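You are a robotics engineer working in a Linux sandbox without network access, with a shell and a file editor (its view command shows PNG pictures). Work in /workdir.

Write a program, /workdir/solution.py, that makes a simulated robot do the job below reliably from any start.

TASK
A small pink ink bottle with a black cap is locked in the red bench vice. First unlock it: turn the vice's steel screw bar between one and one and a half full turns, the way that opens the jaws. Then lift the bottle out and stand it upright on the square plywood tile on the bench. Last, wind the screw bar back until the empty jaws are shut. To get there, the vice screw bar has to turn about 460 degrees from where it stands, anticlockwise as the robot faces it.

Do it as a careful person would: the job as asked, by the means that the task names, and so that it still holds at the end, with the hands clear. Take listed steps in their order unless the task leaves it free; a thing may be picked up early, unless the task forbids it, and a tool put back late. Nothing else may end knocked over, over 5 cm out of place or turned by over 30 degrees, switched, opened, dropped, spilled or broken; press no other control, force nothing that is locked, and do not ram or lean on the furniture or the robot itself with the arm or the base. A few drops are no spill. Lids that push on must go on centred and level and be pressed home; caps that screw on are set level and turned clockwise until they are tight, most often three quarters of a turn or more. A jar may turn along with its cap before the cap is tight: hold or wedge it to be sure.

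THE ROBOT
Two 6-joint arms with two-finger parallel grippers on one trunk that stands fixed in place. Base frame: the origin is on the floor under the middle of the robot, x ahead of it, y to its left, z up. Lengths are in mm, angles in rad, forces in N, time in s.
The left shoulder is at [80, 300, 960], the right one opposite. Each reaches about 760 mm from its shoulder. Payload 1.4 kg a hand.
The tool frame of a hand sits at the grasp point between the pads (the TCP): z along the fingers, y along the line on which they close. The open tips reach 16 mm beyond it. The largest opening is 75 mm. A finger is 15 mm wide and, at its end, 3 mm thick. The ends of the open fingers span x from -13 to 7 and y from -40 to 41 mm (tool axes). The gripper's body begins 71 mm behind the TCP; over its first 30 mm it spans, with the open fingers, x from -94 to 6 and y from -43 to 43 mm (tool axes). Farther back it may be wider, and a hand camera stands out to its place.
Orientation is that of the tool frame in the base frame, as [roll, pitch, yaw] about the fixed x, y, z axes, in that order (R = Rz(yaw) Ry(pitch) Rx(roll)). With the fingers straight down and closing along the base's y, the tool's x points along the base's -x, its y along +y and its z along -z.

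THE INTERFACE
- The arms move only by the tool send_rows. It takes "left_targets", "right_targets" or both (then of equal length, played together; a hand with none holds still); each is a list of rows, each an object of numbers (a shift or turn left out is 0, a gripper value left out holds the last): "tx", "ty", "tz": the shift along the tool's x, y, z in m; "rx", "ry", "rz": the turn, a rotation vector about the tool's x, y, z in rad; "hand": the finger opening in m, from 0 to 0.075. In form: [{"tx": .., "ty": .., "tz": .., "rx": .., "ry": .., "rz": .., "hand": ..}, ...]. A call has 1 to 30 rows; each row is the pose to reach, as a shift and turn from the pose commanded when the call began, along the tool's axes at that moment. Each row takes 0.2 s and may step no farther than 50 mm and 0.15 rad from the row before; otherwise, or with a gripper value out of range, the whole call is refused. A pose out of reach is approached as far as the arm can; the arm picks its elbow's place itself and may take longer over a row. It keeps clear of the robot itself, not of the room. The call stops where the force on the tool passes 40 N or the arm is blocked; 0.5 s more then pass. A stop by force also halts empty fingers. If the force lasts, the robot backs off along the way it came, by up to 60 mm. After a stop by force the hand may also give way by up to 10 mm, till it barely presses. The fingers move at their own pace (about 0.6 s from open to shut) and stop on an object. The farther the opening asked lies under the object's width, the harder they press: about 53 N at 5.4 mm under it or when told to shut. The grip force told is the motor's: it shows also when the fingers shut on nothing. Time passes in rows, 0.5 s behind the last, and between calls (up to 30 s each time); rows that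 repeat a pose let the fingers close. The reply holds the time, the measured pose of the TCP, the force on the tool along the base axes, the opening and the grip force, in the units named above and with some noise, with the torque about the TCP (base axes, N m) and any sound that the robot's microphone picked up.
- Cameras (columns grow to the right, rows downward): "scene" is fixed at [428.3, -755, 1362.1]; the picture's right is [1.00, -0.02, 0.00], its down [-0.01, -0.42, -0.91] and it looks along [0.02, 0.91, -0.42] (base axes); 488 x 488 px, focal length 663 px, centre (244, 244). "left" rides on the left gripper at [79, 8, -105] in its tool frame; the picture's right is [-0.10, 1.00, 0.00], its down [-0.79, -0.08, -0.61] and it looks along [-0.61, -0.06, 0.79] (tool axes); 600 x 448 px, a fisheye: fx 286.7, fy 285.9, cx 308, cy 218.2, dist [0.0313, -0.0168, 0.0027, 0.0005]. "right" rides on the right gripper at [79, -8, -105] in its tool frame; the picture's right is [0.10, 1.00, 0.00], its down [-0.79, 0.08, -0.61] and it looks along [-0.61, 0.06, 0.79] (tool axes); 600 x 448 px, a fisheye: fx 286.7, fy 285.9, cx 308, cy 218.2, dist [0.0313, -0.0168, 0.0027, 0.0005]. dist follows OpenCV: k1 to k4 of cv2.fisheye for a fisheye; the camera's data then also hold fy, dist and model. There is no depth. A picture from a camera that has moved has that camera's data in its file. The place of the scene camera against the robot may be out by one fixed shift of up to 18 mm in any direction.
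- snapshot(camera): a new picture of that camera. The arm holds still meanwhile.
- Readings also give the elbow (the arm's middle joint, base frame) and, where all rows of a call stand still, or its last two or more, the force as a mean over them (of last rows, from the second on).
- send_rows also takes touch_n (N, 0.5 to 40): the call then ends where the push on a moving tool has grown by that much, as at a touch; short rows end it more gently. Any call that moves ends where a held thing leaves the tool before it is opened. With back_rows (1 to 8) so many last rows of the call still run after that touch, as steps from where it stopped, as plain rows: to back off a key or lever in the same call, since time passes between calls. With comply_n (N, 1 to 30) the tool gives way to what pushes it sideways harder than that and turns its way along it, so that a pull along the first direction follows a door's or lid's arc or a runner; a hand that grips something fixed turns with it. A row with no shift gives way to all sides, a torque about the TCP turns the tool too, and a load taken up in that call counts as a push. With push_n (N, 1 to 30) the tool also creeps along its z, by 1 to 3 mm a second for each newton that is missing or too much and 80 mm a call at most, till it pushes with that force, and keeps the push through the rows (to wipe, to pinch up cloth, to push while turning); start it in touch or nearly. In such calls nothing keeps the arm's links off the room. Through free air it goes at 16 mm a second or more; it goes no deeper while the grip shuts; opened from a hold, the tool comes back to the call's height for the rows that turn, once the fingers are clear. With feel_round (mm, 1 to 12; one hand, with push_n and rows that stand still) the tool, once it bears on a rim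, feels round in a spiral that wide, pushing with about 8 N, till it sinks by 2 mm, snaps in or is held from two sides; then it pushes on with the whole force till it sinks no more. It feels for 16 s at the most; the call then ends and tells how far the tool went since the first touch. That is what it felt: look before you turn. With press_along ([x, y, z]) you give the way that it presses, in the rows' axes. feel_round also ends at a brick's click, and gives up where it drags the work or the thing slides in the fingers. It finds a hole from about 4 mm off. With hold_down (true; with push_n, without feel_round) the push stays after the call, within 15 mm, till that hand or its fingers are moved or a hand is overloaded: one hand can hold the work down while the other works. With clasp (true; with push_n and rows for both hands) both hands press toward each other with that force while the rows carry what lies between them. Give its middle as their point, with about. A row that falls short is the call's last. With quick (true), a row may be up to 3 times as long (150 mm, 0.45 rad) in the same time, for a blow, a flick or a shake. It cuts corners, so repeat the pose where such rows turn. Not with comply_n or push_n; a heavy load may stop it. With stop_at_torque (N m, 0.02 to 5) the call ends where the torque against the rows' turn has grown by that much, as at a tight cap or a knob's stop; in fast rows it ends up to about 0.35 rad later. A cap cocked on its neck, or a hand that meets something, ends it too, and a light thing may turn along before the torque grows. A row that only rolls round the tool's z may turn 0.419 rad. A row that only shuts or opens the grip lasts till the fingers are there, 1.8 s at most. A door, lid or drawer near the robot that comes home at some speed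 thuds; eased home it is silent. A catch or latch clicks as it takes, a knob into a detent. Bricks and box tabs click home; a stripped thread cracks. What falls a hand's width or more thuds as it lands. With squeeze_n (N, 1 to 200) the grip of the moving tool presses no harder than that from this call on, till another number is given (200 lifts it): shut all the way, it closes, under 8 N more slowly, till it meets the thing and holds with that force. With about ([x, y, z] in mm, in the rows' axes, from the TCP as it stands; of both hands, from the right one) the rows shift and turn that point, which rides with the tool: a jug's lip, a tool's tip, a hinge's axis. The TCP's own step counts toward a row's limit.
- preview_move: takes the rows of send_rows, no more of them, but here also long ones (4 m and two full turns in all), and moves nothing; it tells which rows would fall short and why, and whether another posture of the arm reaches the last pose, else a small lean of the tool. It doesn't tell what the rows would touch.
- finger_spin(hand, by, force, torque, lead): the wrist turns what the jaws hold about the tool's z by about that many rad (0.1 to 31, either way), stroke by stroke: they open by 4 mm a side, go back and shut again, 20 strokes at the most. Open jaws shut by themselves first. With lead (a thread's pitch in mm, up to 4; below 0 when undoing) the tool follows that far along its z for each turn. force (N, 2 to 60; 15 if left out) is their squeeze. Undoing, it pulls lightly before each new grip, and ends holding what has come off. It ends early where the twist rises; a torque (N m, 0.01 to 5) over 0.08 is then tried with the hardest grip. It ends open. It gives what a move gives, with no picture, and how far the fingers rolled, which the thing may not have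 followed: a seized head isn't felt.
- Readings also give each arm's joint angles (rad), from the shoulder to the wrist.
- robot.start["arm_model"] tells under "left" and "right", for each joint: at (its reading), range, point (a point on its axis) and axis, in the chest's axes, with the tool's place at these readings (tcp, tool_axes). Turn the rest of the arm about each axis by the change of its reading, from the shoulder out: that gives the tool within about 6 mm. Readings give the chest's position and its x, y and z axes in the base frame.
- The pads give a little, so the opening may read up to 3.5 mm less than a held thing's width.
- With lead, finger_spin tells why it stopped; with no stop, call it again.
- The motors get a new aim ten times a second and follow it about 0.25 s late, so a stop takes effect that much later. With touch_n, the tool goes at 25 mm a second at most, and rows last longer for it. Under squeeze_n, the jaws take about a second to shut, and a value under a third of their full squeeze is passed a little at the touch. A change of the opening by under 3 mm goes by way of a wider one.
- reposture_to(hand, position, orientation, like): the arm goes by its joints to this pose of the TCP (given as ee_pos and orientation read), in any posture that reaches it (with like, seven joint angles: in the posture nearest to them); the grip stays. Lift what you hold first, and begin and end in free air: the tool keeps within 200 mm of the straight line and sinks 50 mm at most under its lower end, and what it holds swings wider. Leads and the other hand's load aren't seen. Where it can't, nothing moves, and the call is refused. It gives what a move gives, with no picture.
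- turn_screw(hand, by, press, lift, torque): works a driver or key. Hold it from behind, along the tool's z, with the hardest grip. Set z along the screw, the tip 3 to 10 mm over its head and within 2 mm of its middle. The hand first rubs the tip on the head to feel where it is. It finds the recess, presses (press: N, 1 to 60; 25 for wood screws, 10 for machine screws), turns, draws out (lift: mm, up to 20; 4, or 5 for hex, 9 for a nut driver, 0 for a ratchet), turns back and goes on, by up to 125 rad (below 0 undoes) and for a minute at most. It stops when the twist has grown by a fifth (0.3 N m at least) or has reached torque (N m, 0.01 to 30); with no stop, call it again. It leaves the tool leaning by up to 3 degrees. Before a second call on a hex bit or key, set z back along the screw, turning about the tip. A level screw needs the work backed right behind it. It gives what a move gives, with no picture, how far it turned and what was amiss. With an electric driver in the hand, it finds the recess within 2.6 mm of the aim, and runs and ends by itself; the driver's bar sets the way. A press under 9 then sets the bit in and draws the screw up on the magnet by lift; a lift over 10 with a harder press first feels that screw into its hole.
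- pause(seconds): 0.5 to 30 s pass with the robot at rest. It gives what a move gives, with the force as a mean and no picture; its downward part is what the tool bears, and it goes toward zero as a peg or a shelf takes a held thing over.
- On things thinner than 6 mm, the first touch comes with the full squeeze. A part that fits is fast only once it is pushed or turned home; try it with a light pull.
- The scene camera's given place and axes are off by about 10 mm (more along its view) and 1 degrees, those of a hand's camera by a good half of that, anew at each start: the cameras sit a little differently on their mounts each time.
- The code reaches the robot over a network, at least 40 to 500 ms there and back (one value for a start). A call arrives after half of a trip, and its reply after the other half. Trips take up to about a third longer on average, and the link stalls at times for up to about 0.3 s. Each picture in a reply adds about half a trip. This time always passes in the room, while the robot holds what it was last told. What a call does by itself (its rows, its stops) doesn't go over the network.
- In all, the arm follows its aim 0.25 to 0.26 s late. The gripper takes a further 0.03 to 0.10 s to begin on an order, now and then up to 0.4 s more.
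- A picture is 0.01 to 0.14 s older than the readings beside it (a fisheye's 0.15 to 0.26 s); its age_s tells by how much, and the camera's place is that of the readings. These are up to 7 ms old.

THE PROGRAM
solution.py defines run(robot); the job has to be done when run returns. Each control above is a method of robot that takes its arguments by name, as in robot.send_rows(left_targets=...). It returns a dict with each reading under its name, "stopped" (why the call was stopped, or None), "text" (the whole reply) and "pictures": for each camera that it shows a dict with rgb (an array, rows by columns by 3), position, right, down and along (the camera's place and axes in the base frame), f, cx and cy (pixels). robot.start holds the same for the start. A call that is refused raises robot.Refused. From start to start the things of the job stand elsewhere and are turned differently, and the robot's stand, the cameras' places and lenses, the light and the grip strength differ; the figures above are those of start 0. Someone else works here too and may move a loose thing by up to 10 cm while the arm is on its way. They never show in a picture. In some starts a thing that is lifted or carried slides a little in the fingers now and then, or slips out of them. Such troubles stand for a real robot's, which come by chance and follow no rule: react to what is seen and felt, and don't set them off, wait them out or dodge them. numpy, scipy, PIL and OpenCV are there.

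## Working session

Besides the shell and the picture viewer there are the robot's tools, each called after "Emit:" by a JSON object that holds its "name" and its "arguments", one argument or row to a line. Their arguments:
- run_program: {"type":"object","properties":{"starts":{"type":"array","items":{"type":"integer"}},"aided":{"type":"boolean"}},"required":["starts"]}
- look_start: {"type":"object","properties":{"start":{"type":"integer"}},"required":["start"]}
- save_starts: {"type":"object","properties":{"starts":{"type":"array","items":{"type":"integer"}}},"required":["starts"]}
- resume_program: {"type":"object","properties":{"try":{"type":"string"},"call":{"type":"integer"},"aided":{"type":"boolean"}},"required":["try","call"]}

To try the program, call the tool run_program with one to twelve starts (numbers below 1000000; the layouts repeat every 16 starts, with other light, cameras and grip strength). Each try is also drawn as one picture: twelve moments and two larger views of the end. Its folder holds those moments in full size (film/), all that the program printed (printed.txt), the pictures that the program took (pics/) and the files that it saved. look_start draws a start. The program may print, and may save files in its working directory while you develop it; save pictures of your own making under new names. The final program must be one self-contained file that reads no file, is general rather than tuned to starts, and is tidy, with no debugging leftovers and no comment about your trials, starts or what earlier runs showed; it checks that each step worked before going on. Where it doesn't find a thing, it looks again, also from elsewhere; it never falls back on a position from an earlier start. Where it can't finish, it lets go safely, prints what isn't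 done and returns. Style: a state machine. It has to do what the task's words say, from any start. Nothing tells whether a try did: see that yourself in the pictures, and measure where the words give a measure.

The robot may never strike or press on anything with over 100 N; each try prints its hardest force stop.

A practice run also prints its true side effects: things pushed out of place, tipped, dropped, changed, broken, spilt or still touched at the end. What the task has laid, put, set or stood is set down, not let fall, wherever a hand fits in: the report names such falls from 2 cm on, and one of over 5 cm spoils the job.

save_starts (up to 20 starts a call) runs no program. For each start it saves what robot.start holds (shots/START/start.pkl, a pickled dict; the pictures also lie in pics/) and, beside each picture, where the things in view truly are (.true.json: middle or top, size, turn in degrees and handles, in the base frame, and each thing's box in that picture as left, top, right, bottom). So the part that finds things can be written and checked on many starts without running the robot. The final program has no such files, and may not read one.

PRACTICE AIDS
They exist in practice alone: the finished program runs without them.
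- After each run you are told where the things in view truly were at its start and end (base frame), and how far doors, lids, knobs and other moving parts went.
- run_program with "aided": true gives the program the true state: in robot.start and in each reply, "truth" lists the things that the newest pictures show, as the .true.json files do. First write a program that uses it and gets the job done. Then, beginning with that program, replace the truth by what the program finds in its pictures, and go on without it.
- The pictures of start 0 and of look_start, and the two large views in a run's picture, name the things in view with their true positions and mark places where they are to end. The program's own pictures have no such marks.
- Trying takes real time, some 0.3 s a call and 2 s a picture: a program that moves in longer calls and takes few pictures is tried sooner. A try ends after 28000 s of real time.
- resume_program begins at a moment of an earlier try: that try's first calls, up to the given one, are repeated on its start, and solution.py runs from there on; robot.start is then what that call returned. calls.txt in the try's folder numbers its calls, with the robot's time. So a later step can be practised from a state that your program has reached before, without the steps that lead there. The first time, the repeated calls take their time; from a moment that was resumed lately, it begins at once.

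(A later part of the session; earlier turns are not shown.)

```bash
cd /workdir; cat src/a_geometry.py src/b_shapes.py src/d_arm.py
```

```text
"""Unlock the bench vice, stand its ink bottle on the plywood tile, wind the vice shut.

The arms' readings are degrees and millimetres off, so the hands are placed by sight:
a solid model of the vice is fitted to the hand pictures, and each fit teaches a model
of the arm's error. The shut fingertips crank the screw bar round, and the bottle is
carried by its cap. Job, at the end of the file, is the state machine.

Poses are 4 x 4 matrices in the base frame. Lengths are in mm, angles in rad.
"""
import itertools
from collections import Counter, namedtuple

import cv2
import numpy as np
from scipy.spatial import ConvexHull
from scipy.spatial.transform import Rotation

DEG = np.pi / 180
TURN = 2 * np.pi
UP = np.array([0.0, 0.0, 1.0])


# ---------------------------------------------------------------- geometry

def rotation(vector):
    return cv2.Rodrigues(np.array(vector, float))[0]


def rotation_vector(matrix):
    return Rotation.from_matrix(matrix).as_rotvec()


def frame(axes, origin):
    pose = np.eye(4)
    pose[:3, :3] = axes
    pose[:3, 3] = origin
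    return pose


def inverse(pose):
    return frame(pose[:3, :3].T, -pose[:3, :3].T @ pose[:3, 3])


def place(pose, points):
    return np.asarray(points, float) @ pose[:3, :3].T + pose[:3, 3]


def shifted(pose, shift):
    return frame(pose[:3, :3], pose[:3, 3] + shift)


def nudged(pose, twist):
    """The pose shifted by twist[:3] and turned about its own origin by twist[3:]."""
    return frame(rotation(twist[3:6]) @ pose[:3, :3], pose[:3, 3] + twist[:3])


def twist_between(start, end):
    return np.r_[end[:3, 3] - start[:3, 3], rotation_vector(end[:3, :3] @ start[:3, :3].T)]


def unit(vectors):
    return vectors / (np.linalg.norm(vectors, axis=-1, keepdims=True) + 1e-12)


def heading(yaw):
    return np.array([np.cos(yaw), np.sin(yaw), 0.0])


def bearing(vector):
    return np.arctan2(vector[1], vector[0])


def wrapped(angle, period=TURN):
    return (angle + period / 2) % period - period / 2


def hand_axes(yaw, pitch, roll=0.0):
    """Fingers pointing along yaw and pitch below level; at roll 0 the camera is underneath."""
    along = np.cos(pitch) * heading(yaw) - np.sin(pitch) * UP
    across = heading(yaw + TURN / 4)
    return np.c_[np.cross(across, along), across, along] @ rotation([0, 0, roll])


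# ---------------------------------------------------------------- shapes

BENCH_HEIGHT = 900.0
TILE_SIDE, TILE_HEIGHT = 90.0, 9.0

# The vice's frame lies on the bench under the fixed jaw's face; x points away from the bar.
BAR_AHEAD = 73.5        # from the moving jaw's face to the plane in which the bar turns
SCREW_HEIGHT = 46.0
BAR_HALF_LENGTH, BAR_RADIUS = 80.0, 5.0
SCREW_LEAD = 6.0        # jaw travel for one turn
JAW_TOP = 124.7
SLIDE_TOP = 62.0        # the bottle stands on the slide

# The bottle's frame lies in the middle of the cap's collar, where it is gripped; z is up.
BOTTLE_RADIUS, COLLAR_RADIUS = 19.0, 10.0
COLLAR_HEIGHT = 68.0
CLAMPED_GAP = 2 * BOTTLE_RADIUS + 1

# A finger's outline as its camera sees it: tool x, distance from the pad, tool z.
FINGER_OUTLINE = np.array([[-31.6, 0.9, -17.0], [-5.2, 0.0, 13.1], [6.8, 0.1, 13.6],
                           [6.8, 2.8, 13.6], [7.0, 7.5, -13.6], [7.1, 19.3, -42.0]])
FINGER_ROOT = np.array([[7.0, 26.0, -60.0], [7.0, 3.0, -60.0], [-60.0, 3.0, -48.0],
                        [-60.0, 26.0, -60.0]])
FINGERTIP = np.array([1.0, 0.0, 14.0])

NOTHING, RED, STEEL, BLACK, PINK, LABEL = range(6)


class Solid:
    """A convex body spanned by two rings with equally many corners."""

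    def __init__(self, ring_a, ring_b, colour, slides=False):
        ring_a, ring_b = np.asarray(ring_a, float), np.asarray(ring_b, float)
        self.colour, self.slides = colour, slides
        self.corners = np.vstack([ring_a, ring_b])
        self.planes = np.unique(ConvexHull(self.corners).equations.round(6), axis=0)
        starts = np.vstack([ring_a, ring_b, ring_a])
        ends = np.vstack([np.roll(ring_a, 1, 0), np.roll(ring_b, 1, 0), ring_b])
        points, tangents = [], []
        for start, end in zip(starts, ends):
            count = int(np.linalg.norm(end - start) / 3.5) + 1
            points.append(start + np.outer((np.arange(count) + 0.5) / count, end - start))
            tangents.append(np.tile(unit(end - start), (count, 1)))
        self.points, self.tangents = np.vstack(points), np.vstack(tangents)


def cone(start, end, start_radius, end_radius, colour, slides=False):
    axis = unit(np.subtract(end, start))
    first = unit(np.cross(axis, [0.6, 0.5, 0.3]))
    angles = np.arange(20) * TURN / 20
    ring = np.outer(np.cos(angles), first) + np.outer(np.sin(angles), np.cross(axis, first))
    return Solid(start + start_radius * ring, end + end_radius * ring, colour, slides)


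def bar_direction(angle):
    """Angle 0 points to the right of one who faces the vice, and it grows anticlockwise."""
    return np.array([0.0, -np.cos(angle), np.sin(angle)])


def bar_middle(gap):
    return np.array([-gap - BAR_AHEAD, 0.0, SCREW_HEIGHT])


def vice_solids(gap, bar_angle):
    def prism(profile, half_width, colour, slides=False):
        profile = [(-gap - x if slides else x, z) for x, z in profile]
        rings = [[(x, y, z) for x, z in profile] for y in (-half_width, half_width)]
        return Solid(*rings, colour, slides)

    def oblong(x0, x1, z0, z1):
        return [(x0, z0), (x1, z0), (x1, z1), (x0, z1)]

    corners = [(103.1, 66.3, 0), (11.5, 66.3, 0), (11.5, -66.3, 0), (103.1, -66.3, 0)]
    foot = np.array([corner + 18.1 * heading((side + step / 4) * TURN / 4)
                     for side, corner in enumerate(corners) for step in range(5)])
    hub, half_bar = bar_middle(gap), BAR_HALF_LENGTH * bar_direction(bar_angle)
    solids = [
        Solid(foot, foot + 12.2 * UP, RED),
        prism([(10.7, 12.2), (116.9, 12.2), (116.9, 66.7), (61.5, 74.7), (10.7, 74.7)], 37.6, RED),
        prism([(10.7, 74.7), (61.5, 74.7), (37.4, 103.1), (10.7, 103.1)], 37.6, RED),
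        prism(oblong(10.7, 37.4, 103.1, JAW_TOP), 37.6, RED),
        prism([(8, 30.7), (55.5, 30.7), (55.5, 70.4), (41, 98.2), (8, 98.2)], 35.7, RED, True),
        prism([(8, 98.2), (41, 98.2), (34.3, JAW_TOP), (8, JAW_TOP)], 35.7, RED, True),
        prism(oblong(-gap - 8, 10.7, 28.1, SLIDE_TOP), 21.1, STEEL),
        cone(hub + [18, 0, 0], hub - [14, 0, 0], 14.4, 14.4, STEEL, True),
        cone(hub - half_bar, hub + half_bar, BAR_RADIUS, BAR_RADIUS, STEEL, True)]
    for slides in (False, True):
        solids += [prism(oblong(8.3, 25.2, 97.9, JAW_TOP), 70.9, RED, slides),
                   prism(oblong(0, 8.3, 102.3, 124.4), 71.6, STEEL, slides)]
    return solids


BOTTLE_SOLIDS = [
    cone((low - COLLAR_HEIGHT) * UP, (high - COLLAR_HEIGHT) * UP, below, above, colour)
    for low, high, below, above, colour in [
        (0, 48, BOTTLE_RADIUS, BOTTLE_RADIUS, LABEL),
        (48, 53, BOTTLE_RADIUS, 18.5, PINK),
        (53, 61.6, 18.5, 11, PINK),
        (61.6, 74.4, COLLAR_RADIUS, COLLAR_RADIUS, BLACK),
        (74.4, 95, 6, 4.2, BLACK)]]


def cast(solids, origin, rays):
    """Distance and colour of what each ray meets first."""
    nearest, colours = np.full(len(rays), np.inf), np.full(len(rays), NOTHING)
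    for solid in solids:
        slope = rays @ solid.planes[:, :3].T + 1e-12
        crossing = -(solid.planes @ np.r_[origin, 1]) / slope
        enter = np.where(slope < 0, crossing, -np.inf).max(1)
        leave = np.where(slope > 0, crossing, np.inf).min(1)
        hit = (enter > 0) & (enter < leave) & (enter < nearest)
        nearest[hit], colours[hit] = enter[hit], solid.colour
    return nearest, colours


def distance_to(solids, points):
    """A lower bound of each point's distance from the solids."""
    return np.min([(points @ s.planes[:, :3].T + s.planes[:, 3]).max(1) for s in solids], axis=0)


def finger(points, side, opening):
    return (points + [0, opening / 2, 0]) * [1, side, 1]


# ---------------------------------------------------------------- moving

class Trouble(Exception):
    """A step did not work."""


class Chain:
    """Kinematics of one arm, as its motors read."""

    def __init__(self, start, side):
        model, chest = start["arm_model"][side], np.array(start["chest position"])
        limits = np.array(model["range"])
        self.used = np.flatnonzero(limits[:, 1] > limits[:, 0])
        self.low, self.high = limits[self.used].T
        self.rest = np.array(model["at"])[self.used]
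        self.points = np.array(model["point"])[self.used] + chest
        self.axes = unit(np.array(model["axis"])[self.used])
        self.tool = frame(Rotation.from_matrix(np.array(model["tool_axes"]).T).as_matrix(),
                          model["tcp"] + chest)
        self.foot = self.points[0] * [1, 1, 0]
        upper_arm, forearm = unit(np.diff(self.points[1:4], axis=0))
        self.low[2] = self.rest[2] - np.arccos(upper_arm @ forearm) + 0.2  # elbow not straight

    def forward(self, joints):
        """The tool's pose and its Jacobian."""
        motion, axes, points = np.eye(4), [], []
        for axis, point, angle in zip(self.axes, self.points, joints - self.rest):
            axes.append(motion[:3, :3] @ axis)
            points.append(place(motion, point))
            turn = rotation(axis * angle)
            motion = motion @ frame(turn, point - turn @ point)
        pose = motion @ self.tool
        return pose, np.c_[np.cross(axes, pose[:3, 3] - points), axes].T

    def solve(self, pose):
        """Joint angles that come nearest to a pose, and whether they reach it."""
        swing = bearing(place(pose, [-44, 0, -166]) - self.foot) * self.axes[0, 2]
        joints = np.array([swing, 0.6, 1.6, 0, TURN / 4, 0])
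        weights = np.array([1, 1, 1, 300, 300, 300.0])
        for _ in range(30):
            reached, jacobian = self.forward(joints)
            miss, jacobian = weights * twist_between(reached, pose), weights[:, None] * jacobian
            if np.linalg.norm(miss) < 0.3:
                return joints, True
            step = np.linalg.solve(jacobian.T @ jacobian + 50 * np.eye(6), jacobian.T @ miss)
            joints = np.clip(joints + step / max(1, 2 * np.abs(step).max()), self.low, self.high)
        return joints, False


class ArmErrors:
    """How far the hands truly lie from their readings: a Gaussian process fed by pictures.

    It has an offset for each joint, a shift of each arm and tool, an error of the vice's
    assumed pose that both arms share, and a remainder that changes with the posture.
    """

    JOINT_SPREAD = np.array([1, 1.3, 1.3, 3, 2, 3.5]) * DEG
    LOCAL_SPREAD = np.array([1.5, 1.5, 2, 0.25 * DEG, 0.25 * DEG, 0.25 * DEG])
    NOISE = np.array([0.4, 0.4, 0.4, 0.1 * DEG, 0.1 * DEG, 0.1 * DEG])

    def __init__(self):
        self.sightings = []

    def _describe(self, chain, joints):
        pose, jacobian = chain.forward(joints)
        jacobian[:3] -= chain.forward(chain.rest)[1][:3]
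        own = np.hstack([jacobian * self.JOINT_SPREAD, 3 * np.eye(6, 3),
                         np.kron(np.diag([2, 0.3 * DEG]), pose[:3, :3])])
        shared = np.c_[np.eye(6, 3) * [30, 30, 8],
                       3 * DEG * np.r_[np.cross(UP, pose[:3, 3]), UP]]
        return chain, joints, own, shared

    def _covariance(self, first, second):
        total = first[3] @ second[3].T
        if first[0] is second[0]:
            nearness = np.exp(-np.linalg.norm(first[1] - second[1]))
            total = total + first[2] @ second[2].T + nearness * np.diag(self.LOCAL_SPREAD ** 2)
        return total

    def learn(self, chain, joints, error, noise):
        self.sightings.append((self._describe(chain, joints), error, noise))
        gram = np.block([[self._covariance(a, b) + (a is b) * (noise + np.diag(self.NOISE ** 2))
                          for b, _, _ in self.sightings] for a, _, noise in self.sightings])
        self.weights = np.linalg.solve(gram, np.concatenate([s[1] for s in self.sightings]))

    def predict(self, chain, joints):
        if not self.sightings:
            return np.zeros(6)
        here = self._describe(chain, joints)
        return np.hstack([self._covariance(here, s[0]) for s in self.sightings]) @ self.weights

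    def knows(self, chain):
        return any(description[0] is chain for description, _, _ in self.sightings)


class Arm:
    """One arm and its camera. Poses given to it and told by it are true ones."""

    WIDE = 75.0

    def __init__(self, robot, side, errors):
        self.robot, self.side, self.errors = robot, side, errors
        self.chain = Chain(robot.start, side)
        self._read(robot.start)
        self.command = self.reading
        self.nominal_mount = inverse(self.reading) @ View(robot.start["pictures"][side]).pose
        self.mount = None

    def _read(self, reply):
        def value(name):
            return np.array(reply[f"{self.side}_{name}"])

        self.reading = frame(Rotation.from_euler("xyz", value("orientation")).as_matrix(),
                             value("ee_pos"))
        self.joints = value("joint angles")[self.chain.used]
        self.opening = float(value("finger_gap"))

    @property
    def pose(self):
        return nudged(self.reading, self.errors.predict(self.chain, self.joints))

    def reading_for(self, pose):
        """What the motors read when the tool is truly at that pose."""
        reading = nudged(pose, -self.errors.predict(self.chain, self.joints))
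        for _ in range(2):
            reading = nudged(pose, -self.errors.predict(self.chain, self.chain.solve(reading)[0]))
        return reading

    def margin(self, pose):
        """How far the joints stay from their ends at that pose; below 0 if out of reach."""
        joints, reached = self.chain.solve(self.reading_for(pose))
        return np.minimum(joints - self.chain.low, self.chain.high - joints).min() if reached else -1

    def _send(self, commands, opening=None, **options):
        """Play commanded poses, one a row, and tell whether all of them were played."""
        for first in range(0, len(commands), 30):
            batch, rows = commands[first:first + 30], []
            for command in batch:
                change = twist_between(np.eye(4), inverse(self.command) @ command)
                values = np.r_[change[:3] / 1000, change[3:]].tolist()
                rows.append(dict(zip(("tx", "ty", "tz", "rx", "ry", "rz"), values)))
                if opening is not None:
                    rows[-1]["hand"] = opening / 1000
            reply = self.robot.send_rows(**{f"{self.side}_targets": rows}, **options)
            self._read(reply)
            if reply["stopped"] or any("out of reach" in name for name in reply):
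                self.command = self.reading
                return False
            self.command = batch[-1]
        return True

    def follow(self, poses, **options):
        return self._send([self.reading_for(pose) for pose in poses], **options)

    def move(self, *poses, step=30.0, **options):
        """Go through the poses in straight lines, step mm a row."""
        commands = [self.command]
        for pose in poses:
            start = commands[-1]
            twist = twist_between(start, self.reading_for(pose))
            count = int(max(np.linalg.norm(twist[:3]), 270 * np.linalg.norm(twist[3:])) / step) + 1
            commands += [nudged(start, twist * (i + 1) / count) for i in range(count)]
        return self._send(commands[1:] + commands[-1:], **options)

    def swing(self, pose, **options):
        """Go to a pose by turning all joints evenly, for long ways through free air."""
        goal = self.reading_for(pose)
        start, end = self.chain.solve(self.command)[0], self.chain.solve(goal)[0]
        for count in itertools.count(1):
            commands = [self.chain.forward(joints)[0]
                        for joints in np.linspace(start, end, count + 1)[1:]]
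            steps = [twist_between(a, b) for a, b in zip([self.command] + commands, commands)]
            if count == 60 or all(np.linalg.norm(s[:3]) < 35 and np.linalg.norm(s[3:]) < 0.13
                                  for s in steps):
                return self._send(commands + commands[-1:], **options)

    def settle(self, pose, tolerance=1.5):
        """Make up for what friction and sag leave between the tool and a pose."""
        for _ in range(4):
            miss = pose[:3, 3] - self.pose[:3, 3]
            if not tolerance < np.linalg.norm(miss) < 20:
                break
            self._send([shifted(self.command, miss)] * 2)
        return np.linalg.norm(pose[:3, 3] - self.pose[:3, 3])

    def grip(self, opening, **options):
        self._send([self.command] * 5, opening, **options)

    def look(self):
        """A new picture, with the hand itself masked."""
        view = View(self.robot.snapshot(camera=self.side)["pictures"][self.side])
        self.reading = view.pose @ inverse(self.nominal_mount)
        view.pose = self.mount
        for side in (1, -1):
            view.hide(finger(np.vstack([FINGER_OUTLINE, FINGER_ROOT]), side, self.opening), 5)
        width = max(45, self.opening / 2 + 28)
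        view.hide(np.array(list(itertools.product((-90, 7), (-width, width), (-100, -55)))), 5)
        view.pose = self.pose @ self.mount
        return view

    def look_at_fingers(self):
        view = View(self.robot.snapshot(camera=self.side)["pictures"][self.side])
        view.pose = self.nominal_mount
        return view

    def learn(self, camera, covariance):
        """Take in where the camera truly is; covariance is that of a twist about the camera."""
        tool = camera @ inverse(self.mount)
        lever = np.eye(6)
        lever[:3, 3:] = np.cross(np.eye(3), tool[:3, 3] - camera[:3, 3]).T
        self.errors.learn(self.chain, self.joints, twist_between(self.reading, tool),
                          lever @ covariance @ lever.T)
```

```bash
cd /workdir; cat src/c_vision.py
```

```text
# ---------------------------------------------------------------- seeing

class View:
    """A picture with its lens, its camera's pose and a mask of the pixels that can be used."""

    def __init__(self, picture):
        self.rgb = cv2.GaussianBlur(np.asarray(picture["rgb"], np.float32), (0, 0), 0.7)
        self.focal = np.array([picture["f"], picture.get("fy", picture["f"])])
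        self.centre = np.array([picture["cx"], picture["cy"]]) - 0.5
        self.fisheye = picture.get("dist")
        axes = np.array([picture["right"], picture["down"], picture["along"]]).T
        self.pose = frame(Rotation.from_matrix(axes).as_matrix(), picture["position"])

        rows, columns = np.indices(self.rgb.shape[:2])
        self.free = np.zeros(rows.shape, np.float32)
        self.free[2:-2, 2:-2] = 1
        self.free[np.hypot(columns - self.centre[0], rows - self.centre[1])
                  > 1.05 * self.focal[0]] = 0

        red, green, blue = np.moveaxis(np.log(self.rgb + 10), 2, 0)
        self.redness = np.clip((red - green - 0.8 * np.abs(green - blue) - 0.1) / 0.5, 0, 1)
        self.wood = ((green - blue > 0.15) & (red - green > -0.12) & (red - green < 0.6)
                     & (self.rgb[..., 0] > 60)).astype(np.float32)
        self.paleness = (red + green + 2 * blue) / 4

    def _bend(self, angle):
        if self.fisheye is None:
            return np.tan(np.minimum(angle, 1.5))
        return angle * np.polyval([*self.fisheye[::-1], 1], angle ** 2)

    def project(self, points):
        local = place(inverse(self.pose), points)
        radius = np.hypot(local[..., 0], local[..., 1]) + 1e-9
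        scale = self._bend(np.arctan2(radius, local[..., 2])) / radius
        return self.centre + self.focal * local[..., :2] * scale[..., None]

    def rays(self, pixels):
        flat = (pixels - self.centre) / self.focal
        radius = np.linalg.norm(flat, axis=-1, keepdims=True) + 1e-9
        angle = np.arctan(radius)
        if self.fisheye is not None:
            for _ in range(6):
                angle = angle + radius - self._bend(angle)
        local = np.concatenate([flat * np.sin(angle) / radius, np.cos(angle)], axis=-1)
        return local @ self.pose[:3, :3].T

    def on_level(self, pixel, height):
        """Where the pixel's ray comes down to that height, or None."""
        ray, origin = self.rays(pixel), self.pose[:3, 3]
        reach = (height - origin[2]) / (ray[2] + 1e-12)
        return origin + reach * ray if 0 < reach < 3000 else None

    def hide(self, corners, margin):
        """Mark the convex body with these corners as being in the way."""
        pairs = (corners[:, None] + corners[None]).reshape(-1, 3) / 2
        hull = cv2.convexHull(self.project(pairs).round().astype(np.int32))
        cv2.fillConvexPoly(self.free, hull, 0)
        cv2.polylines(self.free, [hull], True, 0, 2 * margin)


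def sample(image, pixels):
    grid = np.asarray(pixels, np.float32).reshape(len(pixels), -1, 2)
    values = cv2.remap(image, grid, None, cv2.INTER_LINEAR)
    return values.reshape(np.shape(pixels)[:-1] + image.shape[2:])


def blobs(mask, least_area):
    """Middles of the mask's patches, the largest first."""
    _, _, stats, middles = cv2.connectedComponentsWithStats(mask.astype(np.uint8))
    areas = stats[1:, cv2.CC_STAT_AREA]
    return [middles[1 + i] for i in np.argsort(-areas) if areas[i] >= least_area]


Outline = namedtuple("Outline", "points normals slides")
Fit = namedtuple("Fit", "pose gap covariance matched share")


def edge_normals(view, points, tangents):
    along = view.project(points + 0.5 * tangents) - view.project(points)
    return unit(np.c_[along[:, 1], -along[:, 0]])


def outline(view, solids, pose, colours):
    """The visible points where these colours end, with the outward normals in the picture."""
    points = place(pose, np.vstack([s.points for s in solids]))
    tangents = np.vstack([s.tangents for s in solids]) @ pose[:3, :3].T
    slides = np.concatenate([np.full(len(s.points), s.slides) for s in solids])
    pixels, normals = view.project(points), edge_normals(view, points, tangents)
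    eye = place(inverse(pose), view.pose[:3, 3])
    sight = (points - view.pose[:3, 3]) @ pose[:3, :3]
    keep = np.flatnonzero((cast(solids, eye, unit(sight))[0] > np.linalg.norm(sight, axis=1) - 0.5)
                          & (sample(view.free, pixels) > 0.99))

    def covered(offset):
        rays = view.rays(pixels[keep] + offset * normals[keep]) @ pose[:3, :3]
        return np.isin(cast(solids, eye, rays)[1], colours)

    normals[keep[covered(0.15)]] *= -1
    for offset in (0.15, -0.15, 2.5, -2.5):
        keep = keep[covered(offset) == (offset < 0)]
    return Outline(points[keep], normals[keep], slides[keep])


def nearest_edges(view, inside, pixels, normals, reach):
    """Offsets along the normals at which the map `inside` falls, and whether it does."""
    steps = np.arange(-reach - 4, reach + 4.1, 0.5)
    line = pixels[:, None] + steps[:, None] * normals[:, None]
    fall = cv2.filter2D(sample(inside, line), -1, np.r_[np.ones(6), 0, -np.ones(6)][None] / 6)
    fall *= (np.abs(steps) <= reach) * sample(view.free, line)
    best = np.clip((fall * np.exp(-0.5 * (steps / reach) ** 2)).argmax(1), 5, len(steps) - 6)
    each = np.arange(len(best))
    colours = sample(view.rgb, line)
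    contrast = colours[each, best + 5] - colours[each, best - 5]
    slope = np.gradient((colours * contrast[:, None]).sum(2), axis=1)
    slope *= np.abs(steps - steps[best, None]) <= 2
    weights = np.maximum(slope - slope.max(1, keepdims=True) / 2, 0) + 1e-9
    return weights @ steps / weights.sum(1), fall[each, best] > 0.3


def fit_outline(view, inside, outline_at, pose, gap, pivot, spread, reaches):
    """Move a model until its outline lies on the picture's edges.

    outline_at(pose, gap) gives the outline. spread is how far the model may be expected to
    shift (3 values), to turn about the pivot (3) and to change its gap (1).
    """
    start, start_gap, change = shifted(pose, -pivot), gap, np.zeros(7)
    stiffness = np.diag(1 / np.square(spread))
    for reach in reaches:
        points, normals, slides = outline_at(pose, gap)
        if len(points) < 20:
            return Fit(pose, gap, np.diag(np.square(spread)), 0, 0.0)
        pixels = view.project(points)
        offsets, found = nearest_edges(view, inside, pixels, normals, reach)
        slope = np.stack([((view.project(points + 0.1 * axis) - pixels) * normals).sum(1) / 0.1
                          for axis in np.eye(3)], axis=1)
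        jacobian = np.c_[slope, np.cross(points - pivot - change[:3], slope),
                         -(slope @ pose[:3, 0]) * slides]
        step = np.zeros(7)
        for tolerance in np.geomspace(reach, reach / 4, 6):
            misses = offsets - jacobian @ step
            weights = found / (1 + (misses / tolerance) ** 2) / (1 + tolerance) ** 2
            information = jacobian.T @ (weights[:, None] * jacobian) + stiffness
            step = np.linalg.solve(information,
                                   jacobian.T @ (weights * offsets) - stiffness @ change)
        change += step
        pose = frame(rotation(change[3:6]), pivot + change[:3]) @ start
        gap = start_gap + change[6]
    matched = found & (np.abs(offsets - jacobian @ step) < 1.2)
    return Fit(pose, gap, np.linalg.inv(information), int(matched.sum()), matched.mean())


def best_swing(view, inside, edge, span):
    """The turn about the camera that best lays an outline on the map, and its score."""
    if len(edge.points) < 20:
        return np.eye(4), 0.0
    pixels, normals = view.project(edge.points[::2]), edge.normals[::2]
    shifts = np.array(list(itertools.product(np.arange(-span, span + 1, 3.0), repeat=2)))
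    soft, moved = cv2.GaussianBlur(inside, (0, 0), 2), pixels + shifts[:, None]
    scores = (sample(soft, moved - 4 * normals) - sample(soft, moved + 4 * normals)).mean(1)
    middle = pixels.mean(0)
    turn = rotation(np.cross(view.rays(middle), view.rays(middle + shifts[scores.argmax()])))
    return frame(turn, view.pose[:3, 3] - turn @ view.pose[:3, 3]), scores.max()


def find_mount(views, opening):
    """The camera's true pose in the tool frame, from the fingers' outline, or None.

    The views' poses are the camera's nominal one in the tool frame.
    """
    points, tangents = [], []
    for side in (1, -1):
        corners = finger(FINGER_OUTLINE, side, opening)
        for start, end, count in zip(corners, corners[1:], (20, 4, 4, 10, 16)):
            margin = 1.2 * unit(end - start)
            points.append(np.linspace(start + margin, end - margin, count))
            tangents.append(np.tile(side * unit(end - start), (count, 1)))
    points = np.vstack(points)
    nominal = views[0].pose
    normals = edge_normals(views[0], points, np.vstack(tangents))

    across, along = np.arange(-14, 14.1, 1.0), np.arange(-24, 24.1, 2.0)
    shifts = np.array(list(itertools.product(across, across, along))) @ nominal[:3, :3].T
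    pixels, scores = views[0].project(points + shifts[:, None]), 0
    shades = [-4 * np.log(view.rgb.max(2) + 10) for view in views]
    for shade in shades:
        fall = sample(shade, pixels - 2.5 * normals) - sample(shade, pixels + 2.5 * normals)
        scores = scores + np.clip(fall, -0.2, 1.2).mean(1)
    guess = frame(np.eye(3), shifts[scores.argmax()])
    fits = [fit_outline(view, shade, lambda pose, _: Outline(place(pose, points), normals, 0),
                        guess, 0, nominal[:3, 3], [8] * 3 + [0.35 * DEG] * 3 + [1], (4, 3, 2))
            for view, shade in zip(views, shades)]
    twists = [twist_between(guess, fit.pose) for fit in fits
              if fit.share > max(0.7, max(f.share for f in fits) - 0.08)]
    return inverse(nudged(guess, np.mean(twists, axis=0))) @ nominal if twists else None


def fit_vice(view, pose, gap, bar_angle, gap_spread, rough):
    """Fit the vice near a pose; rough says that the camera may be off by several degrees."""
    def red_outline(pose, gap):
        return outline(view, vice_solids(max(gap, 0), bar_angle), pose, [RED])

    reaches = (10, 6, 4, 3, 2)
    if rough:
        pose = best_swing(view, view.redness, red_outline(pose, gap), 60)[0] @ pose
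        reaches = (16, 12) + reaches
    spread = [20] * 3 + [4 * DEG] * 3 + [gap_spread]
    return fit_outline(view, view.redness, red_outline, pose, gap, view.pose[:3, 3], spread,
                       reaches)


def find_vice(view):
    """Search a whole picture for the vice, which has its bar toward the robot."""
    solids, guesses = vice_solids(CLAMPED_GAP, 0), []
    patches = cv2.morphologyEx((view.redness > 0.5).astype(np.uint8), cv2.MORPH_CLOSE,
                               np.ones((9, 9), np.uint8))
    for pixel in blobs(patches, 150)[:8]:
        point = view.on_level(pixel, BENCH_HEIGHT + SLIDE_TOP)
        if point is None or np.hypot(*point[:2]) > 1200:
            continue
        for yaw in bearing(point) + np.arange(-90, 91, 12) * DEG:
            pose = frame(rotation(yaw * UP), point - SLIDE_TOP * UP)
            swing, score = best_swing(view, view.redness, outline(view, solids, pose, [RED]), 60)
            foot = view.on_level(view.project((swing @ pose)[:3, 3]), BENCH_HEIGHT)
            if foot is not None:
                guesses.append((score, frame(pose[:3, :3], foot)))
    guesses.sort(key=lambda guess: -guess[0])
    fits = [fit_vice(view, pose, CLAMPED_GAP, 0, 1, True) for _, pose in guesses[:4]]
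    fits = [fit for fit in fits if fit.matched > 120 and fit.share > 0.5
            and fit.pose[2, 2] > np.cos(12 * DEG)]
    return max(fits, key=lambda fit: fit.matched, default=None)


def find_bar_angle(view, vice, gap):
    """The screw bar's angle, up to half turns, or None: a grey strip between two edges."""
    hub, radii = bar_middle(gap), np.r_[-72:-21:2.0, 22:73:2.0]
    logs = np.log(view.rgb + 10)
    tint = logs.max(2) - logs.min(2)
    angles, scores = np.arange(0, 180, 1.5) * DEG, []
    for angle in angles:
        axis = vice[:3, :3] @ bar_direction(angle)
        middle = place(vice, hub) + np.outer(radii, axis)
        across = unit(np.cross(axis, middle[0] - view.pose[:3, 3]))
        offsets = BAR_RADIUS * np.array([-1.6, -0.55, 0, 0.55, 1.6])
        pixels = view.project(middle[:, None] + np.outer(offsets, across))
        colours, tints = sample(logs, pixels), sample(tint, pixels)
        edges = np.linalg.norm(colours[:, [0, 4]] - colours[:, [1, 3]], axis=2).min(1)
        greyer = tints[:, [0, 4]].min(1) - tints[:, 1:4].min(1)
        votes = np.clip(edges / 0.25, 0, 1) + 2 * np.clip(greyer / 0.2, -1, 1)
        seen = sample(view.free, pixels).min(1)
        scores.append(votes @ seen / 3 / max(seen.sum(), len(radii) / 2))
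    scores = np.array(scores)
    best = angles[scores.argmax()]
    apart = wrapped(angles - best, np.pi)
    if scores.max() < max(0.4, scores[np.abs(apart) > 15 * DEG].max() + 0.1):
        return None
    return best + np.average(apart, weights=np.maximum(scores - scores.max() + 0.1, 0))


Tile = namedtuple("Tile", "pose score")


def find_tile(view, around, span, allowed):
    """The best pale square of the tile's size near a point; allowed(points) says where."""
    cell = 2.25
    half = round(TILE_SIDE / 2 / cell)
    steps = np.arange(-span - TILE_SIDE, span + TILE_SIDE, cell)
    middle = np.r_[around[:2], BENCH_HEIGHT + TILE_HEIGHT]
    grid = np.stack([*np.meshgrid(steps, steps, indexing="ij"), np.zeros([len(steps)] * 2)], -1)
    best = Tile(None, 0.0)
    for yaw in np.arange(0, 90, 3.75) * DEG:
        points = place(frame(rotation(yaw * UP), middle), grid)
        pixels = view.project(points)
        pale = sample(view.paleness, pixels)
        seen = cv2.erode(np.floor(sample(view.free, pixels) + 0.01), np.ones((5, 5), np.uint8))
        sides = []
        for axis, strip in ((0, (2 * half - 5, 1)), (1, (1, 2 * half - 5))):
            rise = np.roll(pale, -2, axis) - np.roll(pale, 2, axis)
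            votes = cv2.blur(np.clip(rise / 0.08, -1, 1) * seen, strip)
            votes /= np.maximum(cv2.blur(seen, strip), 0.4)
            for sign in (1, -1):
                near = cv2.dilate(sign * votes, np.ones((3, 3), np.uint8))
                sides.append(np.roll(0.7 * near + 0.3 * sign * votes, sign * half, axis))
        other = cv2.blur(seen * (1 - sample(view.wood, pixels)), (2 * half - 3, 2 * half - 3))
        scores = (np.mean(sides, axis=0) + np.min(sides, axis=0)) / 2 - 2 * other
        scores *= allowed(points)
        peak = np.unravel_index(scores.argmax(), scores.shape)
        if scores[peak] > best.score:
            best = Tile(frame(rotation(yaw * UP), points[peak]), scores[peak])
    return best
```

```bash
cd /workdir; cat src/z_job.py; cat dev/wrap.py dev/build.sh dev/lib.py dev/data.py dev/sheet.py
```

```text
CRANK_RADIUS = 60.0
CRANK_POINT = np.array([-4.7, 0.0, -1.0])
class Job:
    def __init__(self, robot):
        self.robot = robot
        self.errors = ArmErrors()
        self.arms = [Arm(robot, side, self.errors) for side in ("left", "right")]
        self.gap, self.bar_angle = CLAMPED_GAP, 0.0

    def stance(self, arm, yaw):
        return frame(hand_axes(yaw, 58 * DEG), arm.chain.foot + 310 * heading(yaw) + 1130 * UP)
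    def park(self, arm):
        arm.swing(self.stance(arm, np.sign(arm.chain.foot[1]) * 20 * DEG), opening=75)

    def vantage(self, arm, target, back=230, height=210):
        yaw = bearing(target - arm.chain.foot)
        for back in np.arange(back, 900, 25):
            axes = hand_axes(yaw, np.arctan2(height, back) + 20 * DEG)
            pose = frame(axes, target - back * heading(yaw) + height * UP - axes @ arm.nominal_mount[:3, 3])
            if arm.margin(pose) > 0.1: return pose

    def sight(self, arm, spread=0.3):
        view = arm.look()
        fit = fit_vice(view, self.vice, self.gap, self.bar_angle, spread, not self.errors.knows(arm.chain))
        camera = self.vice @ inverse(fit.pose) @ view.pose
        print(' sight', arm.side, fit.matched, round(fit.share, 2), 'gap', round(fit.gap, 1), round(self.gap, 1), (twist_between(arm.pose, camera @ inverse(arm.mount)) / [1, 1, 1, DEG, DEG, DEG]).round(1))
        if fit.matched > 120 and fit.share > 0.6:
            arm.learn(camera, 4 * fit.covariance[:6, :6])
            view.pose = camera
        return view, fit

    def measure(self, arm):
        arm.swing(self.vantage(arm, place(self.vice, [-45, 0, 70])), opening=75)
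        view, fit = self.sight(arm, 4)
        a = find_bar_angle(view, self.vice, fit.gap)
        print('measure', fit.gap, None if a is None else a / DEG)

    def crank_pose(self, axes, angle, gap, out=0.0):
        point = place(self.vice, bar_middle(gap + out) + CRANK_RADIUS * bar_direction(angle))
        return frame(axes, point - axes @ CRANK_POINT)

    def crank_axes(self, arm):
        best = []
        for pitch, side in itertools.product((8, 16, 22, 28), (1, -1)):
            axes = self.vice[:3, :3] @ hand_axes(-side * 17 * DEG, pitch * DEG, side * 90 * DEG)
            m = min(arm.margin(self.crank_pose(axes, a * DEG, g)) for a in range(0, 360, 45) for g in (0, 50))
            print(pitch, side, round(m, 2), end='; ')
            best.append((min(m, 0.3) - pitch / 500, axes))
        return max(best, key=lambda b: b[0])[1]

    def rep(self, arm, ang, gap):
        p = place(inverse(self.vice) @ arm.pose, CRANK_POINT) - bar_middle(gap)
        r = self.robot.last
        print(' at', round(ang / DEG), 'lag', round(wrapped(np.arctan2(p[2], -p[1]) - ang) / DEG, 1), 'r', round(np.hypot(p[1], p[2]), 1), 'ax', round(p[0], 1), r[arm.side + '_contact_force'], r['stopped'], r['time_s'])

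    def run(self):
        for arm in self.arms:
            arm.move(self.stance(arm, bearing(arm.reading[:3, 3] - arm.chain.foot)))
            views = [arm.look_at_fingers()]
            self.park(arm)
            arm.mount = find_mount(views + [arm.look_at_fingers()], 75)
            print('mount', twist_between(arm.nominal_mount, arm.mount).round(3))
        fit = find_vice(View(self.robot.start["pictures"]["scene"]))
        self.vice = frame(rotation(bearing(fit.pose[:3, 0]) * UP), [*fit.pose[:2, 3], BENCH_HEIGHT])
        arm = self.arms[1]
        self.measure(arm); self.measure(arm)
        axes = self.crank_axes(arm)
        a = 120 * DEG
        arm.swing(self.crank_pose(axes, a, self.gap, 50), opening=0); self.sight(arm)
        arm.move(self.crank_pose(axes, a, self.gap), step=12); self.rep(arm, a, self.gap); self.sight(arm)
        g = lambda a: 39 + max(0, a + 15 * DEG - np.pi) / TURN * 6
        for end in (200, 250, 300, 360, 450, 540, 622):
            A = np.linspace(a, end * DEG, int((end - a / DEG) / 12) + 2)[1:]; a = A[-1]
            arm.follow([self.crank_pose(axes, x, g(x)) for x in A]); self.gap = g(a); self.bar_angle = a + 15 * DEG
            self.rep(arm, a, self.gap); self.sight(arm)
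        arm.move(self.crank_pose(axes, a - 25 * DEG, self.gap), self.crank_pose(axes, a - 25 * DEG, self.gap, 45), self.crank_pose(axes, 90 * DEG, self.gap, 50), step=15)
        self.measure(arm)
        self.rep(arm, a, self.gap)
        cap = place(self.vice, [-19.5, 0, SLIDE_TOP + COLLAR_HEIGHT])
        th = {t['name']: t for t in self.robot.start['truth']}
        tile = np.array(th['plywood tile']['centre']); b = th['settled ink bottle']
        tile = place(self.vice, rotation(-b['yaw'] * DEG * UP) @ (tile - [*b['centre'][:2], 895]) - [19.5, 0, 0])
        ok = lambda P: place(inverse(self.vice), P)[..., 0] > 0
        h = min(self.arms, key=lambda x: max(np.linalg.norm((p - x.chain.foot)[:2]) for p in (cap, tile)))
        if h is not arm: self.park(arm); self.measure(h)
        h.swing(self.vantage(h, tile, 200, 260)); view, _ = self.sight(h); T = find_tile(view, tile, 150, ok); print('tile', T.score, T.pose[:3, 3] - tile)
        ax = hand_axes(bearing(cap - h.chain.foot), 24 * DEG); G = frame(ax, cap - ax @ [0, 0, 4]); back = -heading(bearing(cap - h.chain.foot))
        h.swing(shifted(G, 60 * back + 110 * UP)); self.sight(h)
        h.move(shifted(G, 25 * back + 60 * UP), opening=50); self.sight(h)
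        h.move(shifted(G, 5 * UP), step=15); print(h.settle(G)); self.sight(h); print(h.settle(G))
        h.grip(0); print('opening', h.opening); h.look()
        h.move(shifted(G, 82 * UP), step=15); print('opening', h.opening, self.robot.last['stopped']); self.sight(h)
        ax = hand_axes(bearing(tile - h.chain.foot), 22 * DEG); P = frame(ax, tile + COLLAR_HEIGHT * UP - ax @ [0, 0, 4]); back = -heading(bearing(tile - h.chain.foot))
        h.swing(shifted(P, 120 * back + 130 * UP)); h.look()
        h.move(shifted(P, 90 * back + 60 * UP)); h.look()
        h.move(shifted(P, 18 * UP), step=20); h.look()
        for dz in range(9, -13, -3):
            h.move(shifted(P, dz * UP)); print(dz, (h.pose[:3, 3] - P[:3, 3]).round(1), self.robot.last[h.side + '_contact_force'], h.opening, self.robot.last['stopped'])
        h.look(); h.move(P); h.grip(45); h.look()
        h.move(shifted(P, 45 * back + 25 * UP), step=15); h.look()
        h.move(shifted(P, 100 * back + 100 * UP), opening=75); h.swing(self.vantage(h, tile + 30 * UP, 200, 200)); h.look()
        if h is not arm: self.park(h)
        self.measure(arm)
        a = self.bar_angle + 50 * DEG - np.pi; b0 = self.bar_angle - np.pi; g0 = self.gap
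        g = lambda a: max(0, g0 + min(0, a - 15 * DEG - b0) / TURN * 6)
        arm.swing(self.crank_pose(axes, a, self.gap, 50), opening=0); self.sight(arm)
        arm.move(self.crank_pose(axes, a, self.gap), step=12)
        for end in list(range(-300, -2200, -450)) + list(range(-2290, -2371, -10)):
            A = np.linspace(a, end * DEG, int((a / DEG - end) / 15.1) + 2)[1:]; a = A[-1]
            done = arm.follow([self.crank_pose(axes, x, g(x)) for x in A]); self.gap = g(a); self.bar_angle = a - 15 * DEG
            self.rep(arm, a, self.gap)
            if end > -2300: self.sight(arm, 3)
            if not done: break
        a = -2300 * DEG; self.bar_angle = 0
        arm.move(self.crank_pose(axes, a, self.gap), self.crank_pose(axes, a, self.gap, 45), self.crank_pose(axes, 90 * DEG, self.gap, 50), step=15)
        self.measure(arm)

def run(robot):
    Job(robot).run()


# ---- development only: record every call
import pickle as _pickle
class _Recorder:
    def __init__(self, robot):
        self._robot = robot; self.start = self.last = robot.start; self.Refused = robot.Refused
        self.log = [('start', {}, robot.start)]
    def __getattr__(self, name):
        def call(**k):
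            r = getattr(self._robot, name)(**k); self.log.append((name, k, r))
            if 'time_s' in r: self.last = r
            odd = {a: b for a, b in r.items() if not a.startswith(('left_', 'right_', 'chest')) and 'allow a turn' not in a and a not in ('text', 'truth', 'pictures', 'time_s', 'taken') and b}
            if odd: print(f'  [{len(self.log) - 1}]', str(odd)[:220])
            elif name == 'snapshot': print(f'[{len(self.log) - 1}]', end='')
            return r
        return call
_run = run
def run(robot):
    np.set_printoptions(suppress=True, linewidth=200, precision=2)
    r = _Recorder(robot)
    try: _run(r)
    finally: _pickle.dump(r.log, open('log.pkl', 'wb')); print(' ' * 3000)
cd /workdir; cat src/[a-z]_*.py > solution.py; [ "$1" = final ] || cat dev/wrap.py $2 >> solution.py; python3 -m py_compile solution.py
import glob
exec(''.join(open(f).read() for f in sorted(glob.glob('/workdir/src/[a-y]_*.py'))))
np.set_printoptions(suppress=True,linewidth=200,precision=1)
import pickle,json,time
def truth(s):
    th={}
    for c in ['scene','left','right']:
        for t in json.load(open(f'/workdir/shots/{s%16}/pics/000_{c}.true.json'))['things']: th.setdefault(t['name'],t)
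    b=th['settled ink bottle'];R=rotation([0,0,np.radians(b['yaw'])])
    return frame(R,np.array([*b['centre'][:2],900])+R@[19.5,0,0]),th
def tcpT(r,h): return frame(Rotation.from_euler('xyz',r[h+'_orientation']).as_matrix(),r[h+'_ee_pos'])
import pickle,numpy as np
def shots(run):
    L=pickle.load(open(f'/workdir/runs/{run}/log.pkl','rb'));last=L[0][2];out=[]
    for i,(n,k,r) in enumerate(L):
        if 'left_ee_pos' in r: last=r
        if n=='snapshot':
            for c,p in r['pictures'].items(): out.append((i,c,p,last))
    return L[0][2],out
import pickle,sys,cv2,numpy as np
def pics(run):
    L=pickle.load(open(f'/workdir/runs/{run}/log.pkl','rb'))
    return [(i,c,p) for i,(n,k,r) in enumerate(L) if n=='snapshot' for c,p in r['pictures'].items()]
def grid(ims,cols):
    h=max(i.shape[0] for i in ims);w=max(i.shape[1] for i in ims)
    G=np.zeros((h*((len(ims)-1)//cols+1),w*cols,3),np.uint8)
    for k,i in enumerate(ims): G[h*(k//cols):h*(k//cols)+i.shape[0],w*(k%cols):w*(k%cols)+i.shape[1]]=i
    return G
if __name__=='__main__':
    ims=[]
    sel=list(map(int,sys.argv[2:]))
    for i,c,p in pics(sys.argv[1]):
        if c=='scene' or (sel and i not in sel): continue
        im=p['rgb'][::-1,::-1,::-1].copy(); cv2.putText(im,f'{i}{c[0]}',(5,25),0,0.8,(0,255,0),2); ims.append(im)
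    cv2.imwrite('z.png',grid(ims,3))
```

```bash
cd /workdir; cat runs/005_start1/printed.txt | cut -c1-220 | head -120; ls runs/005_start1 runs/005_start1/film; cd dev; python3 sheet.py 005_start9 12 14 16 18 20 22 24 26 28
```

```text
[2][4]mount [-0.96 -1.75 -2.71  0.   -0.   -0.  ]
[6][8]mount [-2.36  4.01  5.25 -0.   -0.    0.  ]
[10] sight right 287 0.82 gap 41.7 39.0 [ 12.2 -23.4  -4.1  -1.5   0.8  -2. ]
measure 41.65247755298195 1.2425572725966119
[12] sight right 307 0.82 gap 41.7 39.0 [ 0.7 -0.4 -0.9 -0.1 -0.   0.1]
measure 41.67186143562047 0.823112929332719
8 1 0.39; 8 -1 0.35; 16 1 0.45; 16 -1 0.22; 22 1 0.44; 22 -1 0.14; 28 1 0.43; 28 -1 0.06; [14] sight right 201 0.8 gap 39.0 39.0 [ 0.6  5.4 -2.1  0.2  1.1 -0. ]
 at 120 lag -4.0 r 64.6 ax -1.5 [-5.8, -4.1, 0.3] None 29.0
[16] sight right 187 0.75 gap 39.0 39.0 [ 1.7 -2.  -0.3  0.1 -0.2 -0.3]
 at 200 lag -26.1 r 55.7 ax 3.0 [-3.0, -1.8, 6.1] None 32.3
[18] sight right 294 0.91 gap 39.7 39.6 [-0.8  0.3  1.2 -0.1 -0.1  0.1]
 at 250 lag -37.1 r 47.6 ax 1.8 [-10.1, -4.0, 4.5] None 35.2
[20] sight right 269 0.75 gap 40.4 40.4 [-1.5  2.4  0.7 -0.  -0.1  0.6]
 at 300 lag -38.4 r 36.4 ax 0.9 [-21.2, -6.9, 5.0] None 38.0
[22] sight right 219 0.62 gap 41.2 41.2 [-0.9  1.8  0.  -0.   0.4  0.3]
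 at 360 lag -44.6 r 40.2 ax -0.8 [-8.6, 0.2, -2.2] None 41.1
[24] sight right 165 0.67 gap 42.2 42.2 [-3.3  4.8 -2.4  0.5  0.5  1.5]
 at 450 lag -62.3 r 35.2 ax -10.3 [6.2, -4.2, -4.1] None 44.4
[26] sight right 67 0.54 gap 43.8 43.8 [ 2.4 -6.  -2.2 -0.2  0.1 -1.8]
 at 540 lag -88.4 r 26.9 ax -11.6 [-4.0, -12.9, 5.3] None 47.8
[28] sight right 108 0.65 gap 45.3 45.2 [ 3.1 -7.7  0.1  0.3 -0.1 -1.4]
 at 622 lag 174.2 r 20.3 ax -1.2 [-14.6, -10.4, 8.9] None 51.1
[30] sight right 105 0.61 gap 46.5 46.6 [ 2.6 -7.6  3.3  0.5 -0.6 -0.5]
[33] sight right 287 0.72 gap 46.1 46.6 [-2.7 -3.9 -2.2  0.4 -0.6  0.3]
measure 46.09082905397696 104.39409166650172
 at 622 lag -154.9 r 209.4 ax -140.0 [-0.5, -0.9, -2.5] None 59.8
[36] sight left 390 0.88 gap 45.1 46.6 [ 3.4 -2.7 -2.5 -0.6 -0.3 -1.1]
measure 45.13747534946623 142.96908030965903
[38] sight left 469 0.95 gap 46.3 46.6 [-3.3  0.8 10.5 -0.1  0.4 -0.2]
tile 0.9489125 [0.75 5.25 0.  ]
[40] sight left 117 1.0 gap 46.6 46.6 [-3.  -3.3 -0.2  0.4  0.1  0.7]
[42] sight left 179 0.87 gap 46.5 46.6 [ 1.2 -4.4 -2.   0.7  0.4  0.9]
6.632185203172962
[48] sight left 108 0.56 gap 46.6 46.6 [ 2.2 -1.1  0.1 -0.1  0.1 -0.5]
3.7674152824815392
opening 19.0
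[54]opening 18.6 None
[56] sight left 116 0.77 gap 46.5 46.6 [-0.1 -0.2  0.3  0.3  0.2  0.2]
[58][60][62]9 [-2.  -0.1 10.8] [0.0, 0.3, 1.7] 18.6 None
6 [-2.2  0.3  6.6] [0.3, 1.0, 1.6] 18.6 None
3 [-2.4  0.3  5. ] [-1.2, 0.9, 1.3] 18.6 None
0 [-1.9  0.4  4.6] [0.0, 1.3, 2.2] 18.6 None
-3 [-0.7  0.9  4.5] [-1.2, -0.7, 1.8] 18.6 None
-6 [0.3 0.9 4.4] [-0.5, 0.7, 3.7] 18.5 None
-9 [1.2 1.  4.1] [-1.8, 0.1, 2.4] 18.6 None
-12 [2.4 0.9 4. ] [0.0, 0.8, 4.4] 18.5 None
[71][74][76][79][82] sight right 310 0.77 gap 46.0 46.6 [-1.7 -2.9 -1.1  0.4 -0.3  0. ]
measure 46.010251694078526 104.47490529877291
[84] sight right 251 0.79 gap 46.5 46.6 [-1.4 -0.5  0.6  0.1 -0.1  0.1]
 at -300 lag 149.8 r 27.2 ax -18.8 [-20.8, -5.8, -0.7] None 159.4
[88] sight right 260 0.8 gap 39.6 33.8 [-3.   2.1 -1.9  0.2  0.5 -0. ]
  [89] {'stopped': 'stopped in row 3 (right hand): the force on the tool passed its limit at 40 N (the readings are from after the stop); the commanded pose is now the measured one', 'stops so far': '1, the hardest at 40
 at -750 lag -111.3 r 43.4 ax -31.7 [3.0, 2.3, -1.9] stopped in row 3 (right hand): the force on the tool passed its limit at 40 N (the readings are from after the stop); the commanded pose is now the measured one 161.7
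[90] sight right 233 0.66 gap 37.7 26.2 [ 4.7 -3.5  0.3  0.1  0.2 -0.8]
  [91] {'stops so far': '1, the hardest at 40 N'}
  [92] {'stops so far': '1, the hardest at 40 N'}
[93] sight right 287 0.83 gap 34.6 26.2 [ 1.3  5.3  3.2 -0.8  0.3 -0.2]
measure 34.58426310868843 13.57700625351323
                                                                                                                                                                                                                            
runs/005_start1:
calls.txt
film
film.png
log.pkl
pics
printed.txt
solution.py

runs/005_start1/film:
00_0s.png
01_12s.png
02_32s.png
03_44s.png
04_60s.png
05_76s.png
06_93s.png
07_106s.png
08_119s.png
09_135s.png
10_162s.png
11_173s.png
```

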